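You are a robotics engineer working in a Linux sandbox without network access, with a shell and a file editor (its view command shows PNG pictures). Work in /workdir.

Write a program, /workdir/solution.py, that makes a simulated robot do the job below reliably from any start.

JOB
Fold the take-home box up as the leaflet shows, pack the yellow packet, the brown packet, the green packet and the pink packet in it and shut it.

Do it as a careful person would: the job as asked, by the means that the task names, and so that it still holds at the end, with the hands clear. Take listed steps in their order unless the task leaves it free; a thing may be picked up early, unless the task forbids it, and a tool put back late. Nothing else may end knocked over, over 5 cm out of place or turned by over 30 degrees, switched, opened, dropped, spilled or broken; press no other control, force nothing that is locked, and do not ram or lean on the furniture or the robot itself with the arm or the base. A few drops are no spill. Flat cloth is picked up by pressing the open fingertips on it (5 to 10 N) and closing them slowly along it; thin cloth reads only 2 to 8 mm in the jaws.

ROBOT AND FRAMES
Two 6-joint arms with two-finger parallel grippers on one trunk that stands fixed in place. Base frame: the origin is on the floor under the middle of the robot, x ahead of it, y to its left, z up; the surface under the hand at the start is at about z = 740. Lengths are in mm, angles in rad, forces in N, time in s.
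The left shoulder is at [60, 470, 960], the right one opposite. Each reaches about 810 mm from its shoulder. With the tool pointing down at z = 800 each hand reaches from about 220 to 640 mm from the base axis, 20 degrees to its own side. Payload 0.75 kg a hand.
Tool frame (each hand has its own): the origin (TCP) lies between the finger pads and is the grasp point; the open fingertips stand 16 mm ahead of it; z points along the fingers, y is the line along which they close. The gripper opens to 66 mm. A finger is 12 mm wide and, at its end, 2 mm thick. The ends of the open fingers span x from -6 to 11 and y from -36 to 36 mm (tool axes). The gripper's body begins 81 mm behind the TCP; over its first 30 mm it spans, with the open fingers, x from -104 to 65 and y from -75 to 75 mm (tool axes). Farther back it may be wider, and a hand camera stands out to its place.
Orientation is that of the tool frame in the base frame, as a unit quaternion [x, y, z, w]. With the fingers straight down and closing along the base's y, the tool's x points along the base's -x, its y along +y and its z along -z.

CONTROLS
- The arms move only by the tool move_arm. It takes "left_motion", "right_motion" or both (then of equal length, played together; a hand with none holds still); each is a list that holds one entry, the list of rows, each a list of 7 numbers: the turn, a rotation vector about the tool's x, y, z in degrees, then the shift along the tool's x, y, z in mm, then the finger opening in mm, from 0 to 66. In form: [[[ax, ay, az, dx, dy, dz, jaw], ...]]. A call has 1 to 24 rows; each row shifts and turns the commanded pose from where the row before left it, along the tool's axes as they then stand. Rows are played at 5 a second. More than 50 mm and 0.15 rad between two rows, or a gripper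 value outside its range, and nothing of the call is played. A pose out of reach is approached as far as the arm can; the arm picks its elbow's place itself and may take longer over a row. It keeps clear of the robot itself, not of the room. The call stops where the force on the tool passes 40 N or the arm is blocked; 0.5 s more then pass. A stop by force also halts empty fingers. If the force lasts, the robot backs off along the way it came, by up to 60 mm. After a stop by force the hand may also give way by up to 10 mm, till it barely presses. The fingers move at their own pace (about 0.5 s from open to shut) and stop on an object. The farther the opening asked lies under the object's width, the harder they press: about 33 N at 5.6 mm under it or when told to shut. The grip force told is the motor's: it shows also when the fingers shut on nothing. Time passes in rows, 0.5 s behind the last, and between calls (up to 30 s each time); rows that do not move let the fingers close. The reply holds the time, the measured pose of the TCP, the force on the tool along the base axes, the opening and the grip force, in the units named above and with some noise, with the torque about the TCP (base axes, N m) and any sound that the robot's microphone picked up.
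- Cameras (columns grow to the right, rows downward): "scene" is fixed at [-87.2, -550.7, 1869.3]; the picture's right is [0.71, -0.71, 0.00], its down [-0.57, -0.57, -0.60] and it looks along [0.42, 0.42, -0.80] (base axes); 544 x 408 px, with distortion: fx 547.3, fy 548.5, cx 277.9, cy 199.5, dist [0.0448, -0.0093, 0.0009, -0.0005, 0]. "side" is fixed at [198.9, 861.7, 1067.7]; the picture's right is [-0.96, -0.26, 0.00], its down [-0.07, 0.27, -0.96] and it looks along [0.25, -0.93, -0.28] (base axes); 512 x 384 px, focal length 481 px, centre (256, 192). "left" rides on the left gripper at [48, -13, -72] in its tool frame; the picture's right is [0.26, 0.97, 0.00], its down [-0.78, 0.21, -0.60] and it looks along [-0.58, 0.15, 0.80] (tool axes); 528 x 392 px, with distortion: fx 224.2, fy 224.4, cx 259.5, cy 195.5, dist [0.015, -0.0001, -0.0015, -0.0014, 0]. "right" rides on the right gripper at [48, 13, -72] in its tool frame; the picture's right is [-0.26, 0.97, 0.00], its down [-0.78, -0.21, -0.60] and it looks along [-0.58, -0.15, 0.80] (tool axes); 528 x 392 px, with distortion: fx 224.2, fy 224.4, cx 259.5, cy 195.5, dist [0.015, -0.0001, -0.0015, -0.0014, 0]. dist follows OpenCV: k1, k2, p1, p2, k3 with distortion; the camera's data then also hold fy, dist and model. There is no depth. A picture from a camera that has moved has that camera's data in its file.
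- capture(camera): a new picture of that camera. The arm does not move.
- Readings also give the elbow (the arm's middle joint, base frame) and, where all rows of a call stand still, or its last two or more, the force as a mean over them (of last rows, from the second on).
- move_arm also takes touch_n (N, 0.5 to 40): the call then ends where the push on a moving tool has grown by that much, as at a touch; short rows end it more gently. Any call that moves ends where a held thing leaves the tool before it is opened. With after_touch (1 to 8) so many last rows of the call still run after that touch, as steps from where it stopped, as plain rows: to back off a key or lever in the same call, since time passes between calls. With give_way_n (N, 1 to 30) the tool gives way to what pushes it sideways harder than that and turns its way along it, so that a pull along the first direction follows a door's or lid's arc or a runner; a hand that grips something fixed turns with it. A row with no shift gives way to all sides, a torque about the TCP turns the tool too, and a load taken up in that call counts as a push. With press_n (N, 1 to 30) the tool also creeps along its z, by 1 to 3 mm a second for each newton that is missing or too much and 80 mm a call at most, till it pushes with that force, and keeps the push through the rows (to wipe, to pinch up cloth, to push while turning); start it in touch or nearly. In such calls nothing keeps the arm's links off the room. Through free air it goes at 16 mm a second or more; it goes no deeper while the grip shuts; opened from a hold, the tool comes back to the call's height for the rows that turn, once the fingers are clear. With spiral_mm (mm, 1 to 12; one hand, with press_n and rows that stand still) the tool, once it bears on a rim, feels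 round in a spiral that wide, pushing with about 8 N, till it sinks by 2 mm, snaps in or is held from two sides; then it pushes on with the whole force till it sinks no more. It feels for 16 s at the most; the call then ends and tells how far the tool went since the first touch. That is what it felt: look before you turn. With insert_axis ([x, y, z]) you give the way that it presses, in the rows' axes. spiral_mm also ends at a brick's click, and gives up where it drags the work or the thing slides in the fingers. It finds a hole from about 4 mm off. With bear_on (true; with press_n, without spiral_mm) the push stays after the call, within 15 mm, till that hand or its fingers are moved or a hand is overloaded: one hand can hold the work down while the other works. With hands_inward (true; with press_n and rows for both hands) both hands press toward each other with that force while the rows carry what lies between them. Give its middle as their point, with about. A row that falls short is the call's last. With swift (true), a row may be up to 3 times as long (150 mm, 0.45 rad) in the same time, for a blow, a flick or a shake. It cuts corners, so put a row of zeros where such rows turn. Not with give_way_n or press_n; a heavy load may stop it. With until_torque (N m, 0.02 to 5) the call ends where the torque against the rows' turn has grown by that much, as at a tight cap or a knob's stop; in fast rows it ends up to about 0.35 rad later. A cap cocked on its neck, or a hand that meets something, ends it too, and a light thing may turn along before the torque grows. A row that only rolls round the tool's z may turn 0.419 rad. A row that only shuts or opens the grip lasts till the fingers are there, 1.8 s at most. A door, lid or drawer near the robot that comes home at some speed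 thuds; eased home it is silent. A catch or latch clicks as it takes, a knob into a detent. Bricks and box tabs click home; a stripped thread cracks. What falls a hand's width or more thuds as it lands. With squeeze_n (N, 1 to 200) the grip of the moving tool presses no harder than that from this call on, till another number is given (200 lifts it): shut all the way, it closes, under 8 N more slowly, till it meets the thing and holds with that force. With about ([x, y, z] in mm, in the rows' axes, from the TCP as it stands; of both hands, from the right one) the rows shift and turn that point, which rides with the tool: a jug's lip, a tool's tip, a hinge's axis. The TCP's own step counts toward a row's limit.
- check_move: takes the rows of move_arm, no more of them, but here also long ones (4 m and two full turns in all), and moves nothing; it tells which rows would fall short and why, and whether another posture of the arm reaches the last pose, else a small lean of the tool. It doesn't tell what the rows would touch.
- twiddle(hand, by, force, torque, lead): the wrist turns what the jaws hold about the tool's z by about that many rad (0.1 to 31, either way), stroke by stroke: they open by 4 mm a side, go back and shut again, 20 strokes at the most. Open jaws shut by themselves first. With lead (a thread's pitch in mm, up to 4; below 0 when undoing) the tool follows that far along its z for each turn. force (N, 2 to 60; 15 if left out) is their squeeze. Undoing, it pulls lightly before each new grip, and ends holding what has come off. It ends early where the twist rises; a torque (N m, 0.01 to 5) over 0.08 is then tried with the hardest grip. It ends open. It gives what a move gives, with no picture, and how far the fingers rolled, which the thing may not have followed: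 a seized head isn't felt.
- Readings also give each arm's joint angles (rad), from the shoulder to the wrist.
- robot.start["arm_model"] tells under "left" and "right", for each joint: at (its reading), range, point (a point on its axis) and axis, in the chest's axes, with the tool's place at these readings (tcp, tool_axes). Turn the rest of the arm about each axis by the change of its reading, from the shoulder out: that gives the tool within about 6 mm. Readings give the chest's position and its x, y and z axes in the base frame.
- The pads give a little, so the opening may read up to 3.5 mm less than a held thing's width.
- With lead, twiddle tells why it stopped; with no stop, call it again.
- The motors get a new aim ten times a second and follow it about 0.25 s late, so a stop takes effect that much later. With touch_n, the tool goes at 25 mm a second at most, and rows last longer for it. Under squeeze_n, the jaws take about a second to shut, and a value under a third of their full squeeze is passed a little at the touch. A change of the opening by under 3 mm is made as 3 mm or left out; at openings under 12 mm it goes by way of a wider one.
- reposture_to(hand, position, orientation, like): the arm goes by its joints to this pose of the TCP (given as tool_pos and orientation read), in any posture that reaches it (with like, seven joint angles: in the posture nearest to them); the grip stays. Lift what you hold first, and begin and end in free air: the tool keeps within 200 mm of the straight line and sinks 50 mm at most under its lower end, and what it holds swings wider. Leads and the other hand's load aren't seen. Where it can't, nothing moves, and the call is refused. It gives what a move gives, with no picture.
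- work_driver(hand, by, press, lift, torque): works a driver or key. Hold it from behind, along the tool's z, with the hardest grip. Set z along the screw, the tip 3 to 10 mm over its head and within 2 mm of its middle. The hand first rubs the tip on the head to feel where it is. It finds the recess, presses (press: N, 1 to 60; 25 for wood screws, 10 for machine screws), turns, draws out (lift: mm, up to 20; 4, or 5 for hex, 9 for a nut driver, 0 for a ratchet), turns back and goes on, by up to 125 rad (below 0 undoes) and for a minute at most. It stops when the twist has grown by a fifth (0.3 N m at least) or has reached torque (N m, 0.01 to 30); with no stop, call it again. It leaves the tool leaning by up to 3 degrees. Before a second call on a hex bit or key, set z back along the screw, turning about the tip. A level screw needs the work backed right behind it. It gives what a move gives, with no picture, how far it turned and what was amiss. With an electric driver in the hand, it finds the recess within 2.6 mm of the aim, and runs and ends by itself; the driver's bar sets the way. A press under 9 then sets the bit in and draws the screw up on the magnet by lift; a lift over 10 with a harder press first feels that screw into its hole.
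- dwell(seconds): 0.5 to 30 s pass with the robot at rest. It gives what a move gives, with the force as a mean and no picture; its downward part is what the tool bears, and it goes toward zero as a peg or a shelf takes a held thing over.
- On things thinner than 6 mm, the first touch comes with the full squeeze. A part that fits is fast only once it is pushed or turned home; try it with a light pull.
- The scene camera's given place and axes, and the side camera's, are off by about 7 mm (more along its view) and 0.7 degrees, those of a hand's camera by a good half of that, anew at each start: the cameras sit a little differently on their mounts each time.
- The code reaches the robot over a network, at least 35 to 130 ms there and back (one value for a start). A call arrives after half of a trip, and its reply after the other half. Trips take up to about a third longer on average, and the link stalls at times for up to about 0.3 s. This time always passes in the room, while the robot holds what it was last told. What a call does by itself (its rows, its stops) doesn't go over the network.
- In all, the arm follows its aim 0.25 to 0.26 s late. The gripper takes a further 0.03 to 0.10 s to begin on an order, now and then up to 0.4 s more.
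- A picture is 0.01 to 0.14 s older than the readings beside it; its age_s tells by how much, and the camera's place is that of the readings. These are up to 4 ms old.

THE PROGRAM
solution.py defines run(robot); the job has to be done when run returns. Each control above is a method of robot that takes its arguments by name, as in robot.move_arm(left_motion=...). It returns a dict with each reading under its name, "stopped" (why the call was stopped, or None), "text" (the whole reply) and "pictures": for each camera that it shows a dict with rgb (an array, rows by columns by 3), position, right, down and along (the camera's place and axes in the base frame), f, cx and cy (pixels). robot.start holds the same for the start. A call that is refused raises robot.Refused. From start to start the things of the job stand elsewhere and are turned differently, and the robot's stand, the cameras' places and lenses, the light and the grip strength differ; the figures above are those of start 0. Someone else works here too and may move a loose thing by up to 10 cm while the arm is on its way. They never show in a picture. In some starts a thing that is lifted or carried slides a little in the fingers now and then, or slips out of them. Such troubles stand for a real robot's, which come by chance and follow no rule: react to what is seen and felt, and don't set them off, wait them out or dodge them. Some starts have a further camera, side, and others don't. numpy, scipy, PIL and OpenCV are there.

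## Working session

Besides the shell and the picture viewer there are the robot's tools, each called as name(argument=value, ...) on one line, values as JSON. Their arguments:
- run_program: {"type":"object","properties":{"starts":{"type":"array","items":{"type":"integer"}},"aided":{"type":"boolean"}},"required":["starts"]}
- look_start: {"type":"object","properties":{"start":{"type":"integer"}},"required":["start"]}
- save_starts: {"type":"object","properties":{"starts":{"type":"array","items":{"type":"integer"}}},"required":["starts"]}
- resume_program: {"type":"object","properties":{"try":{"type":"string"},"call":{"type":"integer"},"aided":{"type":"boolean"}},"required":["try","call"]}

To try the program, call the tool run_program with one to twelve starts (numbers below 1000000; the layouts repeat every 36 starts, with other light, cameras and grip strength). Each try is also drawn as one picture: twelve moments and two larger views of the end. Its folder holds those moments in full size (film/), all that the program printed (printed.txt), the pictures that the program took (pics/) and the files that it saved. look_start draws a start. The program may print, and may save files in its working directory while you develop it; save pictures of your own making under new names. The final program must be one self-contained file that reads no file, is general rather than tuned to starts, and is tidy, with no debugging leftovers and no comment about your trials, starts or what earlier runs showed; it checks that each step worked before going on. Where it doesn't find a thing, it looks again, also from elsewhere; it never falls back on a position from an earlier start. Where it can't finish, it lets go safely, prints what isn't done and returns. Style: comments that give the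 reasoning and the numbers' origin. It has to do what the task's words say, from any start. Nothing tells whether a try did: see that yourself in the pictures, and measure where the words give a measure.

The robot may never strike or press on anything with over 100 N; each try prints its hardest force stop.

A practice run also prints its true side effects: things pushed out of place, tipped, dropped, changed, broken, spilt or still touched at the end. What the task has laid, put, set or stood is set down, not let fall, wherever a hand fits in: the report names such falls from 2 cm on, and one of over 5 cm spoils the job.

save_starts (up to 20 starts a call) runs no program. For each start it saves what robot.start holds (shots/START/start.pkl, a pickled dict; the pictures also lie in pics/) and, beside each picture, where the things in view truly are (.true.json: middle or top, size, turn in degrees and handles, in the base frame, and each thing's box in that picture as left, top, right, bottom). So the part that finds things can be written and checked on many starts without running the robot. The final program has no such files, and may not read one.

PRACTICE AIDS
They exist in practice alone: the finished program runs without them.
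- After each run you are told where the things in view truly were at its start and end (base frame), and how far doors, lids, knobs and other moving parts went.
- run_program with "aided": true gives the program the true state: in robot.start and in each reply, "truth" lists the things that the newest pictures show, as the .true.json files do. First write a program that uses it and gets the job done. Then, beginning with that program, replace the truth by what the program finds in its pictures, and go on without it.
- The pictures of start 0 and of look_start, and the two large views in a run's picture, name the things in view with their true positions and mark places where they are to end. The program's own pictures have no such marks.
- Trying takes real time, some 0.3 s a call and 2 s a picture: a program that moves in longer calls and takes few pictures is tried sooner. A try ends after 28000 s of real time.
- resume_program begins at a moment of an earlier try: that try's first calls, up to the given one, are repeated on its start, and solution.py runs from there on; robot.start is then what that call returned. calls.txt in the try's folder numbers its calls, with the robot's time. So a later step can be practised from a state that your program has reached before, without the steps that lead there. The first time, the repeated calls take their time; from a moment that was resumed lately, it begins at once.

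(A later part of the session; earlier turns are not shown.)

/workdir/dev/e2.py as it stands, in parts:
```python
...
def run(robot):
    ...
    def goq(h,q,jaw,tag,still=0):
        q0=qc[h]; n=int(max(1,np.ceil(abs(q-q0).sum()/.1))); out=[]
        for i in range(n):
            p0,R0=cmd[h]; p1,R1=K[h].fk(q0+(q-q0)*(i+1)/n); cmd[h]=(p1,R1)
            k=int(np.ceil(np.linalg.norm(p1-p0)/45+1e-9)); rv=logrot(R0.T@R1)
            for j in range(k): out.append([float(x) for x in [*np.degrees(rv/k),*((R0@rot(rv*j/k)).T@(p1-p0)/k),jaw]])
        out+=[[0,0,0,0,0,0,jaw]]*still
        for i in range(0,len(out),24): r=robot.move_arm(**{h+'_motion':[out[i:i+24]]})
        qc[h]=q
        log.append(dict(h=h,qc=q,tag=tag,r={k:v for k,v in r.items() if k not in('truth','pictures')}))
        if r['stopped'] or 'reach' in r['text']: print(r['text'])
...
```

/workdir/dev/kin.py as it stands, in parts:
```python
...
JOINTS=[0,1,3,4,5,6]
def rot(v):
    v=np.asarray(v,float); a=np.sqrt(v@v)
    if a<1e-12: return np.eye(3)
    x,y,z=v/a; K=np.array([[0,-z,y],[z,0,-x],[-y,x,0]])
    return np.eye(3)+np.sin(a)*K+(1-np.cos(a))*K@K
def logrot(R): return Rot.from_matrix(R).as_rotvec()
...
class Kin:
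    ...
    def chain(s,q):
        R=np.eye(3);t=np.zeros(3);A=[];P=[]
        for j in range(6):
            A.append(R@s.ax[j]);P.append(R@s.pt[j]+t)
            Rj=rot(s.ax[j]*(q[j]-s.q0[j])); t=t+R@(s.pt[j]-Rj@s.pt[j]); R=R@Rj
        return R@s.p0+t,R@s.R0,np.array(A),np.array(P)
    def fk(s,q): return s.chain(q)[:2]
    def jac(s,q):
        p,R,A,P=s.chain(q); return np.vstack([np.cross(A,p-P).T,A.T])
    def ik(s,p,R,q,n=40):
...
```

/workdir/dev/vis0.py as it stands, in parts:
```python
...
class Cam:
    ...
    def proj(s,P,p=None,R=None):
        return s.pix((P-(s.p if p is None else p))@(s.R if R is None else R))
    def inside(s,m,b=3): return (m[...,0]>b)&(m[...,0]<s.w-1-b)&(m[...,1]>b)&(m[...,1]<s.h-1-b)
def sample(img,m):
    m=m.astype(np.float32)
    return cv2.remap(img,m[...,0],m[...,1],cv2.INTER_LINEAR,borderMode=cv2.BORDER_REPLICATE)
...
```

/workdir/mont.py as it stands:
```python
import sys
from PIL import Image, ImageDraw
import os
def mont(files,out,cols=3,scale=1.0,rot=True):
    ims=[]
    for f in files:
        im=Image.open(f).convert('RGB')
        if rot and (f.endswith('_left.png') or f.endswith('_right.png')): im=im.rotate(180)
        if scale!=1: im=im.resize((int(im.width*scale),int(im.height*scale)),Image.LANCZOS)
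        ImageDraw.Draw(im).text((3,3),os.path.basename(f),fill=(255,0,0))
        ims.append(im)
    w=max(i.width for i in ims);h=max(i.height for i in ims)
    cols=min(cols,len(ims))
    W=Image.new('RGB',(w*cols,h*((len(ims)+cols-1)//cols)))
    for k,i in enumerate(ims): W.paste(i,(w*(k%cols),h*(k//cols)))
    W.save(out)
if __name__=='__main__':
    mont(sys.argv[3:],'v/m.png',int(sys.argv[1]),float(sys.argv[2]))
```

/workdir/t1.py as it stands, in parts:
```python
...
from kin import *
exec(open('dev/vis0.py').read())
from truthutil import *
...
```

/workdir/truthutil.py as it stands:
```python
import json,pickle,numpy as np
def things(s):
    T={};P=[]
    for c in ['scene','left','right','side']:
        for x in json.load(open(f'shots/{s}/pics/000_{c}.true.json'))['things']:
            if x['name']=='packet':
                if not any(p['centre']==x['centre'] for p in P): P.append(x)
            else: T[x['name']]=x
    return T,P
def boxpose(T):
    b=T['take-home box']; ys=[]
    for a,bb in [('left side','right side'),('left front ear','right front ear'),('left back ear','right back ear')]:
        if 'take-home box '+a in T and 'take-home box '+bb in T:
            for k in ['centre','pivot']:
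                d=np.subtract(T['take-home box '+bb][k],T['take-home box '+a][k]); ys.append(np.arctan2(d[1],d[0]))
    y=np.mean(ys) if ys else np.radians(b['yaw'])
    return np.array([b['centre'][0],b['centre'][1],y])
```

run_program(starts=[0])

```text
start 0: the program ran to its end; ended at 246 s after 86 calls; force stops 0; side effects: none; picture: runs/005_start0/film.png
truly, at the start (base frame, mm): take-home box middle [434.0, 80.0, 741.0], turned -3.0 degrees; packet middle [293.0, -255.0, 752.0], turned -106.0 degrees; take-home box inside top [434.0, 82.0, 743.0], turned -3.0 degrees; packet middle [472.0, -328.0, 752.0], turned 8.0 degrees; packet middle [619.0, -212.0, 752.0], turned -97.0 degrees; packet middle [507.0, -196.0, 752.0], turned -46.0 degrees; take-home box left side middle [321.0, 86.0, 741.0], turned to 0.0 degrees (shut 90.0, open 0.0); take-home box left front ear middle [316.0, -25.0, 741.0], turned to -0.0 degrees (shut 90.0, open 0.0); take-home box front wall middle [429.0, -28.0, 741.0], turned to -0.0 degrees (shut 90.0, open 0.0); take-home box wall top middle [428.0, -53.0, 741.0], turned to -0.0 degrees (shut 90.0, open 0.0); take-home box inner wall middle [427.0, -77.0, 741.0], turned to 0.0 degrees (shut 90.0, open 0.0); take-home box left back ear middle [327.0, 193.0, 741.0], turned to 0.0 degrees (shut 90.0, open 0.0); take-home box back wall middle [439.0, 188.0, 741.0], turned to -0.0 degrees (shut 90.0, open 0.0); take-home box right side middle [547.0, 75.0, 741.0], turned to 0.0 degrees (shut 90.0, open 0.0); take-home box right front ear middle [542.0, -35.0, 741.0], turned to -0.0 degrees (shut 90.0, open 0.0); take-home box right back ear middle [552.0, 182.0, 741.0], turned to 0.0 degrees (shut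 90.0, open 0.0)
truly, at the end (base frame, mm): take-home box middle [437.0, 82.0, 741.0], turned -2.0 degrees; packet middle [293.0, -255.0, 752.0], turned -106.0 degrees; take-home box inside top [437.0, 84.0, 743.0], turned -2.0 degrees; packet middle [472.0, -328.0, 752.0], turned 8.0 degrees; packet middle [619.0, -212.0, 752.0], turned -97.0 degrees; packet middle [507.0, -196.0, 752.0], turned -46.0 degrees; iron parts board middle [327.0, 755.0, 746.0], turned -90.0 degrees; hinge pin middle [324.0, 820.0, 756.0], turned -90.0 degrees; handle grip middle [452.0, 710.0, 747.0], turned -87.0 degrees; take-home box lid flap middle [450.0, 392.0, 741.0], turned to 0.0 degrees (shut 90.0, open 0.0); take-home box left lid wing middle [342.0, 300.0, 742.0], turned to 0.0 degrees (shut 90.0, open 0.0); take-home box lid middle [446.0, 293.0, 742.0], turned to -0.0 degrees (shut 90.0, open 0.0); take-home box inner wall middle [431.0, -75.0, 742.0], turned to -0.0 degrees (shut 90.0, open 0.0)
truly, parts that move: take-home box left side turns from 90 (shut) to 0 (open) degrees: 0 at the start, 0 to 0 on the way, 0 at the end; take-home box left front ear turns from 90 (shut) to 0 (open) degrees: -0 at the start, -0 to 0.2 on the way, 0.2 at the end; take-home box front wall turns from 90 (shut) to 0 (open) degrees: -0 at the start, -0 to -0 on the way, 0 at the end; take-home box wall top turns from 90 (shut) to 0 (open) degrees: -0 at the start, -0 to -0 on the way, -0 at the end; take-home box inner wall turns from 90 (shut) to 0 (open) degrees: 0 at the start, 0 to 0 on the way, -0 at the end; take-home box left back ear turns from 90 (shut) to 0 (open) degrees: 0 at the start, 0 to 0 on the way, 0 at the end; take-home box back wall turns from 90 (shut) to 0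 (open) degrees: -0 at the start, -0 to -0 on the way, 0 at the end; take-home box right side turns from 90 (shut) to 0 (open) degrees: 0 at the start, 0 to 0 on the way, -0 at the end
4.8207705434857645e-05
2.5624673915522132e-05
1.0554682310672564e-05 [-0.47317436 -0.29377854  2.29623681 -0.31178803  1.10065648 -0.07003459]
1.0554682310672564e-05 [-0.47317436 -0.29377854  2.29623681 -0.31178803  1.10065648 -0.07003459]
7.752022429363684e-05 [-0.47309988 -0.29422464  2.29668194 -0.31263853  1.09982265 -1.64037399]
7.752022429363684e-05 [-0.47309988 -0.29422464  2.29668194 -0.31263853  1.09982265 -1.64037399]
0.00013519144455305214 [-0.47302489 -0.29397513  2.29646296 -0.31241909  1.10039894 -0.85499511]
```

```bash
cd /workdir; python3 - <<'E'
import sys; sys.path.insert(0,'dev')
from kin import *
import pickle
np.set_printoptions(suppress=True,linewidth=200,precision=1)
D=pickle.load(open(f'runs/005_start0/log.pkl','rb'))
h='right';K=Kin(D['start']['arm_model'][h],np.array([0,0,960.]))
for e in D['log'][:66]:
    if e['h']!=h: continue
    r=e['r'];q=np.array(r[h+'_joint angles'])[JOINTS]
    print('%-6s'%e['tag'],((e['qc']-q)*1000),K.fk(e['qc'])[0]-r[h+'_tool_pos'],r[h+'_force'])
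E
ls runs/005_start0/pics/*side.png; python3 mont.py 3 1.2 $(ls runs/005_start0/pics/*side.png | tail -5)
```

```text
go     [  4.4  13.6   3.8   9.9  -5.1 -10.6] [-3.2 -0.1 -6. ] [0.2, 0.4, 1.9]
dw1    [ 4.4 11.6  1.8  4.9 -2.1 -0.6] [-2.7 -0.3 -5.3] [1.0, 0.0, 1.5]
dw5    [ 4.4  9.6 -1.2  4.9 -2.1 -2.6] [-2.1  0.5 -4. ] [-0.1, -0.3, 0.9]
dw30   [ 2.4  6.6 -3.2  6.9  1.9 -2.6] [-1.2  1.6 -1.6] [-0.4, -0.3, 0.7]
dw30   [ 2.4  2.6 -3.2  6.9  1.9 -2.6] [-1.2  1.8 -0.4] [-0.1, -0.2, 0.2]
st1    [ 5.4 10.6  2.8  7.9  2.9  0.4] [-4.6 -0.7 -5.4] [0.2, -1.0, 0.7]
st2    [  2.4  11.6   5.8  17.9  -1.1 -10.6] [-5.1 -1.  -5.9] [-0.4, 0.3, 1.3]
st3    [ 5.4 11.6  3.8 11.9  0.9 -2.6] [-4.9 -0.4 -5. ] [0.7, -0.7, 0.5]
st4    [ 4.4 12.6  5.8 19.9  3.9 -3.6] [-6.  -1.6 -6. ] [-0.3, 0.9, 2.0]
st5    [ 7.4 11.6  3.8  9.9  4.9  4.4] [-5.9 -1.5 -5.4] [-0.2, 0.6, 0.0]
st4    [ 1.4  3.6 -4.2  3.9 -3.1 -3.6] [ 0.7  1.6 -0.5] [-1.6, -2.7, 1.0]
st3    [ 0.4 -4.4 -7.2  2.9 -6.1 -0.6] [2.4 3.7 3.4] [-0.9, -1.3, -0.1]
st2    [ -2.6 -10.4  -4.2   8.9 -10.1  -8.6] [3.  4.6 5.4] [-1.5, -1.0, -1.4]
st1    [ -3.6 -18.4  -4.2   9.9 -11.1  -8.6] [3.9 5.4 8.9] [0.0, 0.8, -2.0]
st0    [ -1.6 -19.4  -8.2   9.9  -2.1  -7.6] [ 3.2  5.7 10.1] [0.6, 1.5, -1.6]
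st-1   [ -3.6 -20.4  -9.2  10.9  -3.1 -13.6] [ 4.5  5.9 11.1] [0.4, 0.3, -1.9]
st-2   [ -3.6 -21.4  -5.2   9.9  -9.1 -11.6] [ 4.3  5.2 11.2] [-0.7, 0.1, -2.3]
st-3   [ -4.6 -21.4 -11.2   8.9  -1.1  -8.6] [ 4.8  5.3 12. ] [-1.0, 0.3, -1.8]
st-4   [ -1.6 -22.4  -7.2   7.9  -6.1 -11.6] [ 3.8  4.8 11.2] [0.5, 0.4, -2.5]
st-5   [ -2.6 -23.4  -6.2   8.9  -7.1 -10.6] [ 3.9  4.9 11.9] [0.6, 0.1, -2.7]
st-4   [  3.4 -13.4   2.8  11.9   2.9  -1.6] [-2.5  1.7  4.8] [1.6, 1.3, -1.5]
st-3   [ 2.4 -5.4  3.8 12.9  1.9 -7.6] [-2.7  0.5  1.1] [1.7, 1.6, -2.0]
st-2   [5.4 2.6 6.8 7.9 1.9 0.4] [-4.3 -0.1 -2.7] [0.5, 0.5, 1.3]
st-1   [ 4.4 10.6  4.8  5.9  3.9  0.4] [-4.4 -0.8 -5.1] [-0.2, 0.0, 0.2]
st0    [  0.4  13.6   1.8  16.9   1.9 -16.6] [-3.5 -0.8 -5.9] [-0.5, -0.5, 0.8]
big1   [ 7.4 11.6 10.8 16.9 -2.1 -4.6] [-7.2 -3.1 -5.7] [-0.2, 0.9, 0.9]
dw     [ 5.4 11.6 10.8 16.9 -2.1 -4.6] [-6.7 -2.6 -5.3] [-0.9, 0.5, 2.5]
big-1  [ -0.6 -21.4  -8.2  -3.1  -5.1   3.4] [ 4.   3.8 12.3] [0.8, 1.3, -1.5]
dw     [  1.4 -19.4  -6.2  -3.1  -3.1   3.4] [ 3.   3.  11.1] [-0.2, -0.1, -1.8]
big1   [ 5.4 12.6  6.8 18.9  6.9 -2.6] [-7.5 -3.6 -5.6] [0.5, -0.2, 1.6]
dw     [ 5.4 11.6  6.8 16.9  6.9 -2.6] [-6.9 -3.1 -4.9] [0.1, 0.7, 2.0]
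big-1  [  1.4 -17.4  -8.2  -0.1  -8.1  -0.6] [ 3.3  4.4 11.4] [0.2, 1.1, -1.1]
dw     [  1.4 -17.4  -6.2  -0.1  -7.1   1.4] [ 2.8  3.8 10.7] [0.2, 0.5, -2.7]
go     [ 5.8 10.7 -6.1  6.9 -1.3 11.4] [-3.1  3.4 -3.9] [-4.0, -4.9, 0.1]
dw1    [ 5.8  8.7 -4.1  6.9 -3.3 11.4] [-3.4  2.9 -3.7] [-3.0, -4.6, 1.0]
dw5    [ 5.8  6.7 -0.1  4.9 -3.3 11.4] [-3.4  2.2 -3.8] [-2.2, -3.2, 0.8]
dw30   [ 4.8 -0.3  2.9  4.9 -6.3  9.4] [-2.   1.8 -0.8] [-0.8, 0.8, -0.2]
dw30   [ 2.8 -3.3  2.9  4.9 -6.3  9.4] [-1.8  1.6  1.2] [-0.1, -1.6, 0.0]
st1    [ 3.8  4.7  1.9 12.9  2.7 -1.6] [-4.3  0.7 -3.9] [0.9, 1.1, 0.7]
st2    [ 4.8  8.7  8.9 12.9  2.7  3.4] [-6.2 -0.7 -8.6] [0.5, 0.3, 0.1]
st3    [ 5.8  8.7  9.9  6.9 -0.3  9.4] [-6.1 -1.1 -8.6] [0.5, 0.2, 1.3]
st4    [ 6.8  9.7  6.9 12.9  2.7  0.4] [-6.7 -0.8 -8.4] [0.2, 0.0, 1.2]
st5    [ 3.8 10.7  4.9 13.9  5.7  4.4] [-6. -1. -8.] [1.1, 0.1, 1.6]
st4    [-0.2  2.7 -2.1  7.9 -4.3 -1.6] [-0.1  1.1 -0.1] [-2.9, -4.7, 0.7]
st3    [ 0.8 -5.3 -6.1  6.9 -3.3 -4.6] [1.5 3.7 6.5] [-0.6, -1.9, 0.3]
st2    [  0.8 -13.3  -5.1   1.9  -8.3   6.4] [ 1.9  4.7 10.6] [-1.9, -1.3, 0.0]
st1    [ -1.2 -21.3  -6.1   7.9  -7.3  -1.6] [ 3.6  5.2 15.5] [0.1, -1.0, -0.9]
st0    [ -2.2 -28.3  -7.1   9.9  -6.3  -5.6] [ 4.6  5.8 20.2] [-1.3, 0.1, -2.2]
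st-1   [ -3.2 -32.3  -8.1  10.9  -4.3 -10.6] [ 4.6  5.7 23. ] [0.7, 0.8, -2.0]
st-2   [ -1.2 -33.3  -4.1   9.9  -8.3 -11.6] [ 4.4  5.8 23.9] [0.0, 0.7, -2.1]
st-3   [ -0.2 -32.3  -5.1   3.9  -9.3   3.4] [ 4.1  5.3 22.7] [1.6, 0.1, -1.9]
st-4   [ -0.2 -35.3  -3.1   4.9  -9.3   2.4] [ 3.5  5.1 23.9] [0.2, 2.3, -2.1]
st-5   [ -1.2 -34.3  -2.1   3.9  -8.3   1.4] [ 3.5  4.2 23.8] [0.1, 0.1, -2.3]
st-4   [  5.8 -26.3   3.9   0.9   1.7   9.4] [-2.2  4.  15. ] [3.4, 4.6, -0.7]
st-3   [  4.8 -18.3   8.9  10.9  -1.3   3.4] [-3.6  2.3  8.5] [2.4, 2.2, 0.1]
st-2   [  5.8 -10.3   9.9   4.9  -1.3  11.4] [-4.3  0.9  2.6] [1.0, 1.5, -0.4]
st-1   [ 3.8 -2.3  8.9 15.9  0.7 -8.6] [-4.5  0.1 -1.6] [1.4, 0.8, -0.2]
st0    [ 4.8  3.7  6.9 16.9 -1.3 -5.6] [-5.1  0.7 -5. ] [0.3, 1.3, 2.0]
big1   [12.8 13.7 16.9 16.9  5.7 -4.6] [-13.3  -3.5 -12.9] [3.5, 0.5, 8.3]
dw     [12.8 13.7 16.9 14.9  3.7 -7.6] [-13.1  -3.3 -12.9] [3.8, 1.6, 7.6]
big-1  [ -2.2 -34.3  -5.1  -1.1  -8.3   1.4] [ 3.7  2.5 25.9] [0.1, -0.7, -1.7]
dw     [ -0.2 -33.3  -4.1  -0.1  -6.3   3.4] [ 2.7  2.3 24.4] [1.6, 1.7, -2.1]
big1   [12.8 15.7 14.9 18.9  3.7 -2.6] [-12.7  -3.  -13. ] [4.8, 1.1, 8.3]
dw     [12.8 15.7 14.9 18.9  3.7 -7.6] [-12.7  -2.8 -12.9] [3.7, 1.0, 8.0]
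big-1  [ -0.2 -34.3  -2.1  -1.1 -13.3   6.4] [ 2.9  2.9 24.6] [0.5, 1.3, -1.0]
dw     [ -0.2 -33.3  -0.1   1.9 -11.3   6.4] [ 2.   2.5 23.1] [-0.6, 0.0, -2.5]
runs/005_start0/pics/000_side.png
runs/005_start0/pics/089_side.png
runs/005_start0/pics/092_side.png
runs/005_start0/pics/095_side.png
runs/005_start0/pics/099_side.png
runs/005_start0/pics/102_side.png
```

View /workdir/v/m.png

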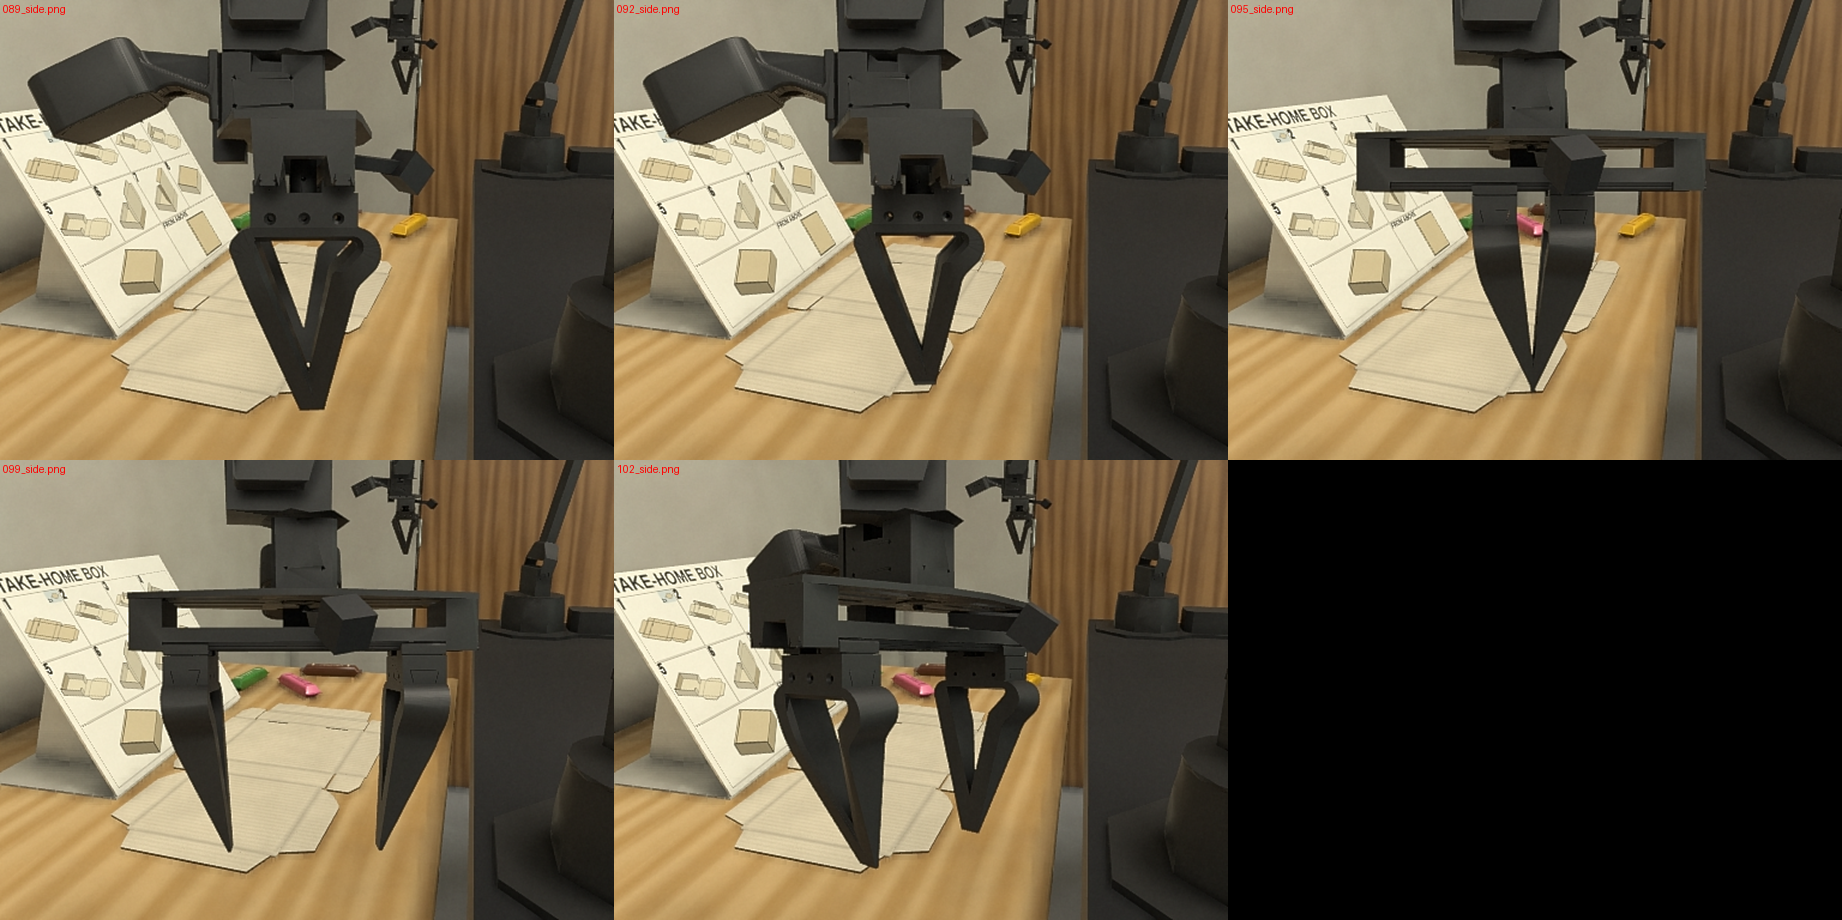

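```bash
cd /workdir
cat > t4.py <<'E'
import sys; sys.path.insert(0,'dev')
from kin import *
exec(open('dev/vis0.py').read())
from truthutil import *
S=.29
X,Y=np.meshgrid(np.arange(900,100,-1/S),np.arange(600,-450,-1/S),indexing='ij')
ims=[]
for s in range(36):
    c=Cam(pickle.load(open(f'shots/{s}/start.pkl','rb'))['pictures']['scene'])
    m=c.proj(np.stack([X,Y,X*0+740],-1)); im=sample(c.rgb,m)*c.inside(m)[...,None]; im=np.ascontiguousarray(im.astype(np.uint8))
    for x in (200,300,600,700): 
        for k in range(0,im.shape[1],6): im[int((900-x)*S),k]=(255,0,0) if x in(200,600) else (0,0,255)
    im[::6,int(600*S)]=(0,255,0)
    cv2.putText(im,str(s),(2,14),0,.5,(255,255,0)); ims.append(im)
cv2.imwrite('v/m.png',np.vstack([np.hstack(ims[i:i+6]) for i in range(0,36,6)])[...,::-1])
c=Cam(pickle.load(open(f'shots/0/start.pkl','rb'))['pictures']['scene'])
def ray(c,px,z):
    d=c.R@np.r_[(np.array(px)-c.c)/c.f,1]; return c.p+d*(z-c.p[2])/d[2]
c2=Cam(pickle.load(open(f'shots/0/start.pkl','rb'))['pictures']['side'])
for z in (800,820,833,850): print(z,ray(c,(139,218),z),ray(c,(221,299),z),ray(c2,(396,134),z),ray(c2,(393,380),z))
E
python3 t4.py
```

```text
800 [200.89125242 204.12020252 800.        ] [199.12637269 -91.37194295 800.        ] [ 168.56833004 -833.82437615  800.        ] [178.36969487 495.30740424 800.        ]
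820 [195.50284408 190.00217759 820.        ] [193.77097434 -99.96313451 820.        ] [ 170.83442417 -707.15090763  820.        ] [179.90352416 522.6807771  820.        ]
833 [192.00037865 180.82546139 833.        ] [ 190.28996541 -105.54740903  833.        ] [ 172.30738536 -624.81315309  833.        ] [180.90051321 540.47346946 833.        ]
850 [187.42023155 168.82514021 850.        ] [ 185.73787682 -112.84992186  850.        ] [ 174.23356537 -517.14070485  850.        ] [182.20426811 563.74083639 850.        ]
```

View /workdir/v/m.png

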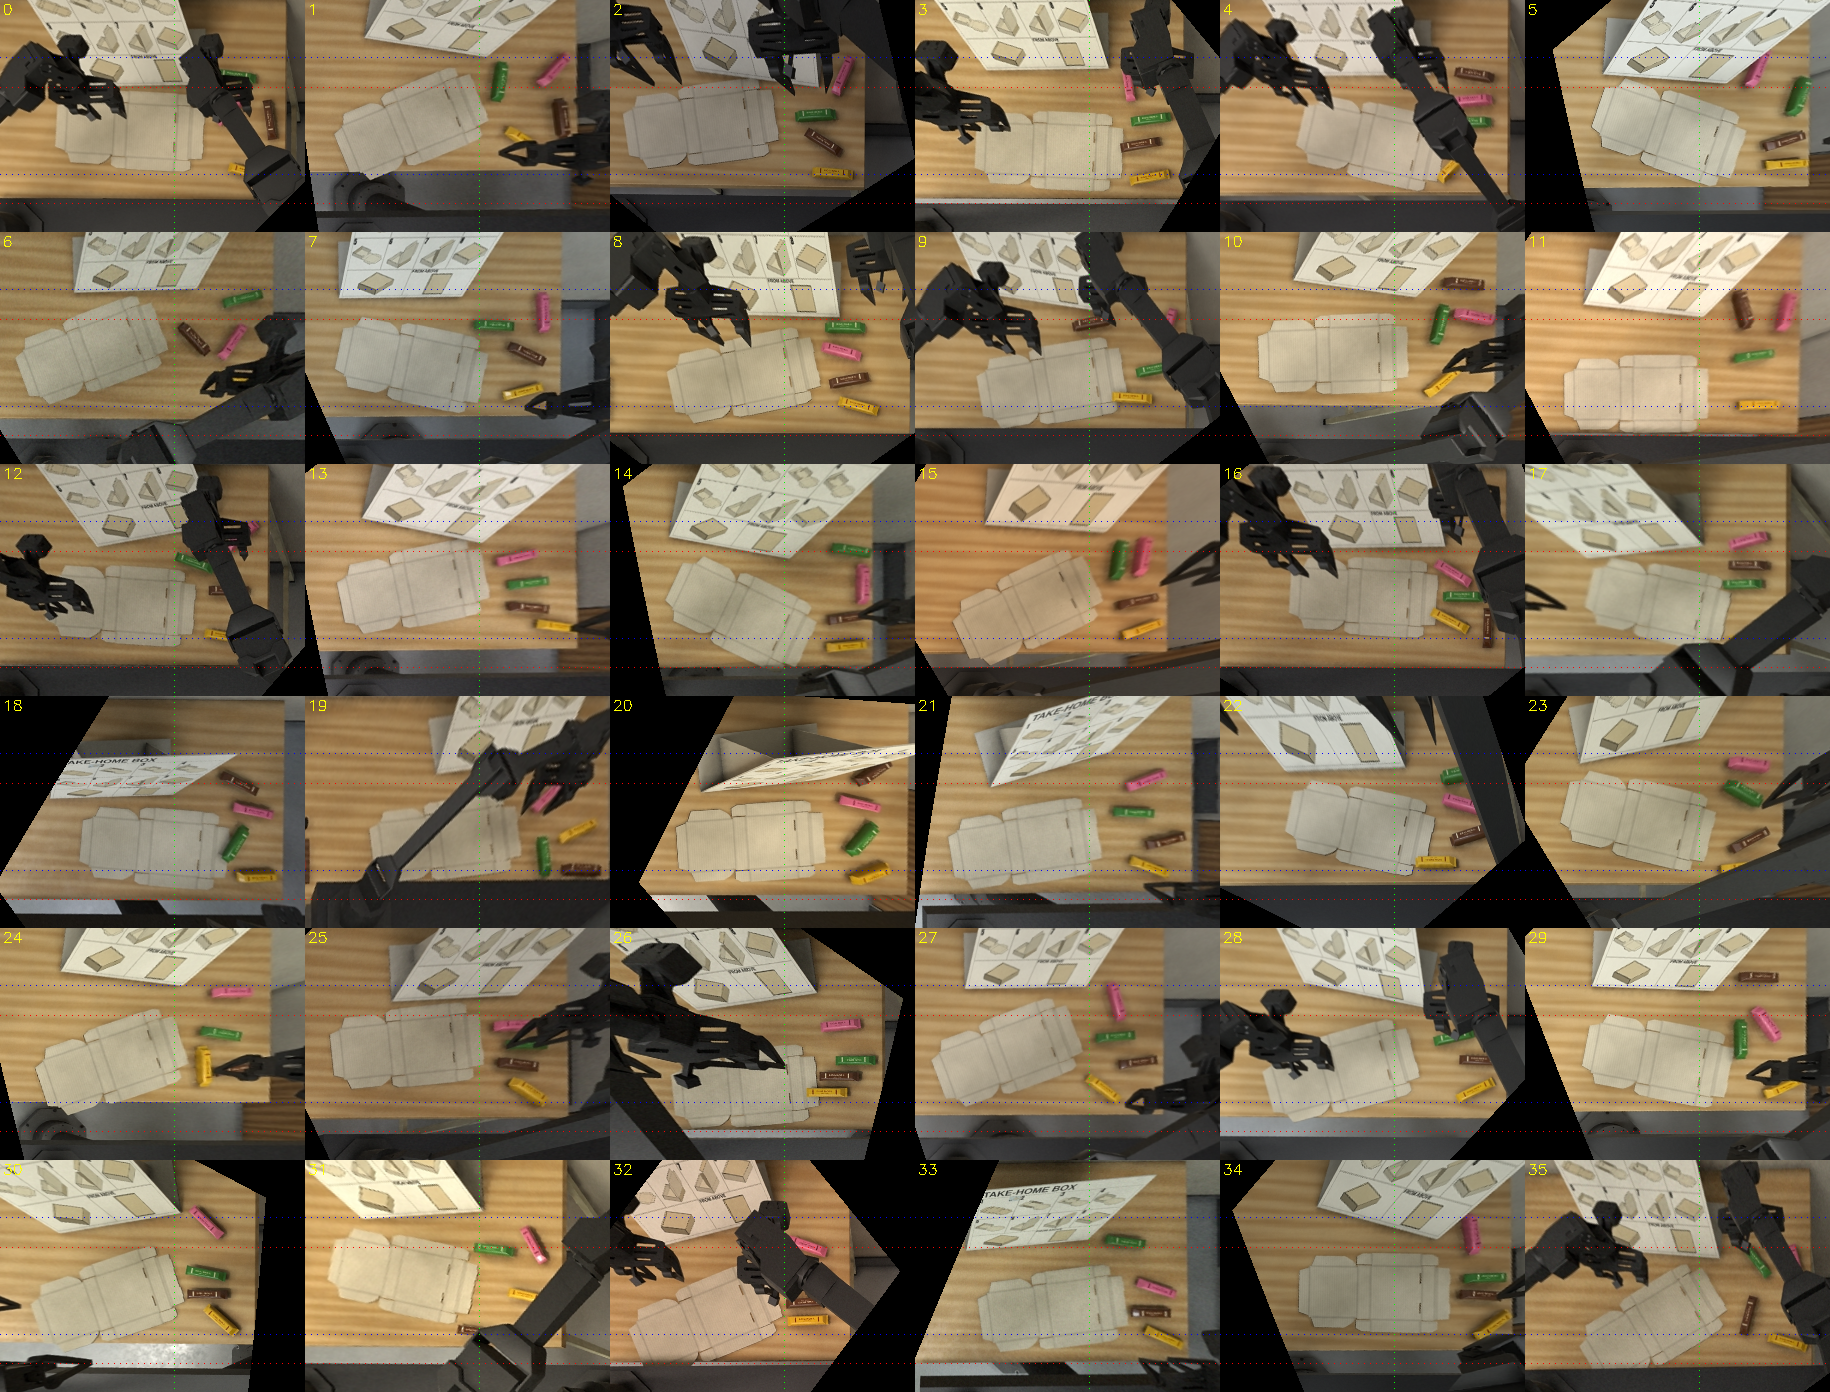

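```bash
cd /workdir
python3 - <<'E'
import sys; sys.path.insert(0,'dev')
from kin import *
import pickle
from scipy.optimize import least_squares
np.set_printoptions(suppress=True,linewidth=200,precision=1)
for h in ['left','right']:
  rows=[]
  for f in ['004_start3','004_start18','004_start20']:
    D=pickle.load(open(f'runs/{f}/log.pkl','rb'));K=Kin(D['start']['arm_model'][h],np.array([0,0,960.]))
    qp=K.q0
    for e in D['log']:
        if e['h']!=h: continue
        q=np.array(e['r'][h+'_joint angles'])[JOINTS]
        p0,R0=K.fk(qp);p1,R1=K.fk(e['qc']); qb=K.ik(p1+(p0-p1)*.25,R1@rot(logrot(R1.T@R0)*.25),q)[0]
        p,R,A,P=K.chain(q)
        com=[(P[1]+P[2])/2,(P[2]+P[4])/2,p-R[:,2]*130-R[:,0]*10]; ms=[.8,.8,.9]; first=[1,3,5]
        tg=np.array([sum(m*9.81e-3*A[j]@np.cross(c-P[j],[0,0,-1]) for c,m,ff in zip(com,ms,first) if j<=ff) for j in range(6)])
        rows.append((e['qc']-qb,(e['qc']-q)*1000,tg,int(f[9:]),q)); qp=q
  for j in range(6):
    for sg in (1,-1):
        S=[r for r in rows if r[0][j]*sg>.012]
        A=np.array([[1,r[2][j]] for r in S]);y=np.array([r[1][j] for r in S])
        o=least_squares(lambda x:np.r_[A@x-y,x[1]*.1],[0,0],loss='soft_l1',f_scale=2)
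        print(h,j,sg,len(S),o.x,'tg range',A[:,1].min().round(2),A[:,1].max().round(2),'mad',np.median(abs(o.fun)).round(1),[np.median([-x for x,r in zip(o.fun,S) if r[3]==s]).round(1).item() for s in (3,18,20)])
E
```

```text
left 0 1 16 [3. 0.] tg range 0.0 0.0 mad 1.5 [-1.2, -1.6, 2.2]
left 0 -1 24 [-1.9  0. ] tg range 0.0 0.0 mad 1.8 [0.9, -0.7, 0.5]
left 1 1 29 [19.1 -0.9] tg range 6.0 9.39 mad 2.3 [-1.1, -1.0, 1.4]
left 1 -1 18 [ 0.6 -2.9] tg range 3.52 7.07 mad 2.2 [-1.3, 2.2, -1.0]
left 2 1 19 [29.  -7.1] tg range 3.04 3.64 mad 3.4 [1.6, -0.1, -0.2]
left 2 -1 29 [-10.3   0.7] tg range 2.71 3.93 mad 4.0 [0.3, 5.0, -5.0]
left 3 1 15 [-2.  -4.2] tg range -0.17 0.01 mad 3.1 [-0.1, 0.6, -3.4]
left 3 -1 30 [-6.  10.8] tg range -0.09 0.13 mad 5.4 [1.3, 3.7, -5.4]
left 4 1 24 [  5.8 -13.4] tg range 0.08 0.29 mad 3.5 [-1.5, -1.4, 0.9]
left 4 -1 21 [-7.5 12.3] tg range 0.18 0.41 mad 3.5 [-0.7, -1.4, 2.1]
left 5 1 27 [ 7.1 75. ] tg range -0.02 0.02 mad 6.9 [2.6, -8.8, 5.5]
left 5 -1 24 [-1.7 12.9] tg range -0.03 0.01 mad 2.8 [0.9, -1.9, 0.2]
right 0 1 19 [1.5 0. ] tg range 0.0 0.0 mad 1.4 [-1.0, 0.0, 1.0]
right 0 -1 19 [-2.2  0. ] tg range 0.0 0.0 mad 1.2 [0.3, -0.9, 0.9]
right 1 1 30 [33.3 -3.5] tg range 6.72 10.01 mad 3.2 [1.4, 1.0, -1.7]
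right 1 -1 23 [ 6.6 -5.2] tg range 3.54 9.36 mad 2.3 [0.5, 1.2, -3.1]
right 2 1 23 [3.3 1.2] tg range 2.95 3.86 mad 2.9 [-0.2, -3.0, 2.4]
right 2 -1 28 [-67.8  16.4] tg range 3.42 3.96 mad 5.6 [6.8, -4.4, 0.7]
right 3 1 29 [ 11.6 -27.3] tg range -0.08 0.08 mad 3.0 [3.9, -0.9, -1.0]
right 3 -1 9 [10.7 24.2] tg range 0.02 0.15 mad 5.9 [1.7, 15.5, -5.9]
right 4 1 21 [ 0.2 10.4] tg range 0.07 0.16 mad 2.4 [-3.6, 2.0, 1.0]
right 4 -1 30 [-5.3 -9.3] tg range 0.08 0.33 mad 3.6 [0.6, 1.9, -2.2]
right 5 1 18 [ -0.4 -23.6] tg range -0.01 0.02 mad 2.1 [-1.0, 0.3, 1.1]
right 5 -1 29 [-6.6 24.7] tg range -0.03 0.0 mad 4.4 [-3.3, -2.0, 4.2]
```

```bash
cd /workdir; python3 - <<'E'
import sys; sys.path.insert(0,'dev')
from kin import *
import pickle
np.set_printoptions(suppress=True,linewidth=200,precision=1)
for f,h in [('004_start3','left'),('004_start18','left'),('004_start20','left'),('005_start0','right')]:
    D=pickle.load(open(f'runs/{f}/log.pkl','rb'));K=Kin(D['start']['arm_model'][h],np.array([0,0,960.]))
    qc=[e for e in D['log'] if e['h']==h][-1]['qc']; r=D['log'][-1]['r']
    p,R=K.fk(qc)
    print(f,(qc-np.array(r[h+'_joint angles'])[JOINTS])*1000,p-r[h+'_tool_pos'],1000*logrot(R@Rot.from_quat(r[h+'_orientation']).as_matrix().T))
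    print(D['start']['right_orientation'],1000*logrot(Rot.from_quat(D['start']['right_orientation']).as_matrix()@np.diag([-1,1,-1])),1000*logrot(Rot.from_quat(D['start']['left_orientation']).as_matrix()@np.diag([-1,1,-1])))
E
```

```text
004_start3 [  9.8   3.7  -2.3 -15.8   1.9  10. ] [ 0.5  0.2 -0.2] [16. -2. -2.]
[-0.001, 1.0, -0.002, -0.004] [-4.  8.  2.] [10.  6. -2.]
004_start18 [ 14.6   6.7 -16.4 -16.9  11.9  11.7] [ 1.6 -0.9  3. ] [18. -2. -6.]
[0.0, 1.0, -0.003, -0.005] [-6. 10.  0.] [10.  6. -2.]
004_start20 [ 12.6   1.7  -7.3 -16.8   7.   16.8] [0.7 0.1 1.7] [18. -4.  4.]
[-0.001, 1.0, -0.002, -0.004] [-4.  8.  2.] [12.  6.  0.]
005_start0 [10.7 -2.2 -6.4 -9.8  6.9 18.9] [-0.5  0.9  1.9] [-10.  -2.  -6.]
[-0.001, 1.0, -0.003, -0.005] [-6. 10.  2.] [12.  8. -2.]
```

```bash
cd /workdir; python3 - <<'E'
import sys; sys.path.insert(0,'dev')
from kin import *
import pickle
from scipy.optimize import least_squares
np.set_printoptions(suppress=True,linewidth=200,precision=2)
AA=[];YY=[];TG=[]
for f in ['004_start3','004_start18','004_start20','005_start0']:
  for h in ['left','right']:
    D=pickle.load(open(f'runs/{f}/log.pkl','rb'));K=Kin(D['start']['arm_model'][h],np.array([0,0,960.]))
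    qp=K.q0; qcp=K.q0
    for e in D['log']:
        if e['h']!=h: continue
        q=np.array(e['r'][h+'_joint angles'])[JOINTS]
        p0,R0=K.fk(qcp);p1,R1=K.fk(e['qc']); qb=K.ik(p1+(p0-p1)*.25,R1@rot(logrot(R1.T@R0)*.25),q)[0]
        d=e['qc']-qb
        if 'tag' in e: d=q-qp
        qp=q;qcp=e['qc']
        if abs(d[1])<.006 or abs(d[2])<.005 or e['r'][h+'_mean force' if h+'_mean force' in e['r'] else h+'_force'][2]>6 or e.get('tag','x')[:2]=='dw': continue
        p,R,A,P=K.chain(q); J=K.jac(q)[:3]/1000; s=np.tanh(d/.004)
        re=np.linalg.norm((P[2]-P[1])[:2])*np.sign(q[1]+.19); rw=np.linalg.norm((P[4]-P[1])[:2]); rt=np.linalg.norm((p-P[1])[:2])
        g=(re*.8+rw*1.0+rt*.4)/1000
        AA.append(np.stack([J[:,0]*s[0],J[:,1]*s[1],J[:,1]*s[1]*g,J[:,1],J[:,1]*g,J[:,2]*s[2],J[:,2],J[:,3]*s[3],J[:,4]*s[4],J[:,4]],1)); YY.append(p1-e['r'][h+'_tool_pos']);TG.append((f,h,g))
A=np.vstack(AA);y=np.concatenate(YY)
o=least_squares(lambda x:A@x-y,np.zeros(A.shape[1]),loss='soft_l1')
print(len(AA),o.x,o.fun.reshape(-1,3).std(0),y.reshape(-1,3).std(0),min(t[2] for t in TG),max(t[2] for t in TG))
for k in sorted(set(t[:2] for t in TG)):
    m=np.repeat([t[:2]==k for t in TG],3)
    if m.sum()<15: continue
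    o2=least_squares(lambda x:np.r_[A[m]@x-y[m],(x-o.x)*[.1,.1,2,.1,2,.1,.1,.3,.3,.3]],o.x,loss='soft_l1'); print(k,m.sum()//3,o2.x,o2.fun[:-10].reshape(-1,3).std(0))
E
```

```text
125 [  2.94   7.77  14.48  14.67 -27.47   6.39  -4.04   4.66   3.54   3.44] [1.32 1.13 2.97] [2.53 2.24 8.63] 0.3309712678674696 1.0729717262773215
('004_start18', 'left') 17 [  2.49   7.39  14.48  18.53 -27.43   4.92  -3.16   4.91   1.75   2.68] [0.97 0.8  2.47]
('004_start18', 'right') 17 [  2.86   7.74  14.48  11.99 -27.46   8.45  -4.11   4.66   3.58   0.4 ] [1.17 0.93 1.28]
('004_start20', 'left') 17 [  3.92   7.48  14.48  18.41 -27.44   5.79  -6.17   3.75   2.58   5.5 ] [0.99 1.25 3.5 ]
('004_start20', 'right') 17 [  3.19   7.59  14.5    9.8  -27.45   6.72  -4.65   6.42   3.48   3.05] [1.37 1.08 3.1 ]
('004_start3', 'left') 17 [  3.48   6.28  14.47  16.57 -27.42   5.56  -2.64   2.84   2.39   2.88] [0.79 1.04 2.01]
('004_start3', 'right') 17 [  2.46   8.03  14.56  13.12 -27.4    6.3   -3.06   6.27   6.1    2.51] [1.4  0.94 2.91]
('005_start0', 'right') 22 [  2.44   7.9   14.45  16.57 -27.26   6.43  -5.95   3.85   4.45   6.15] [0.88 0.61 0.85]
```

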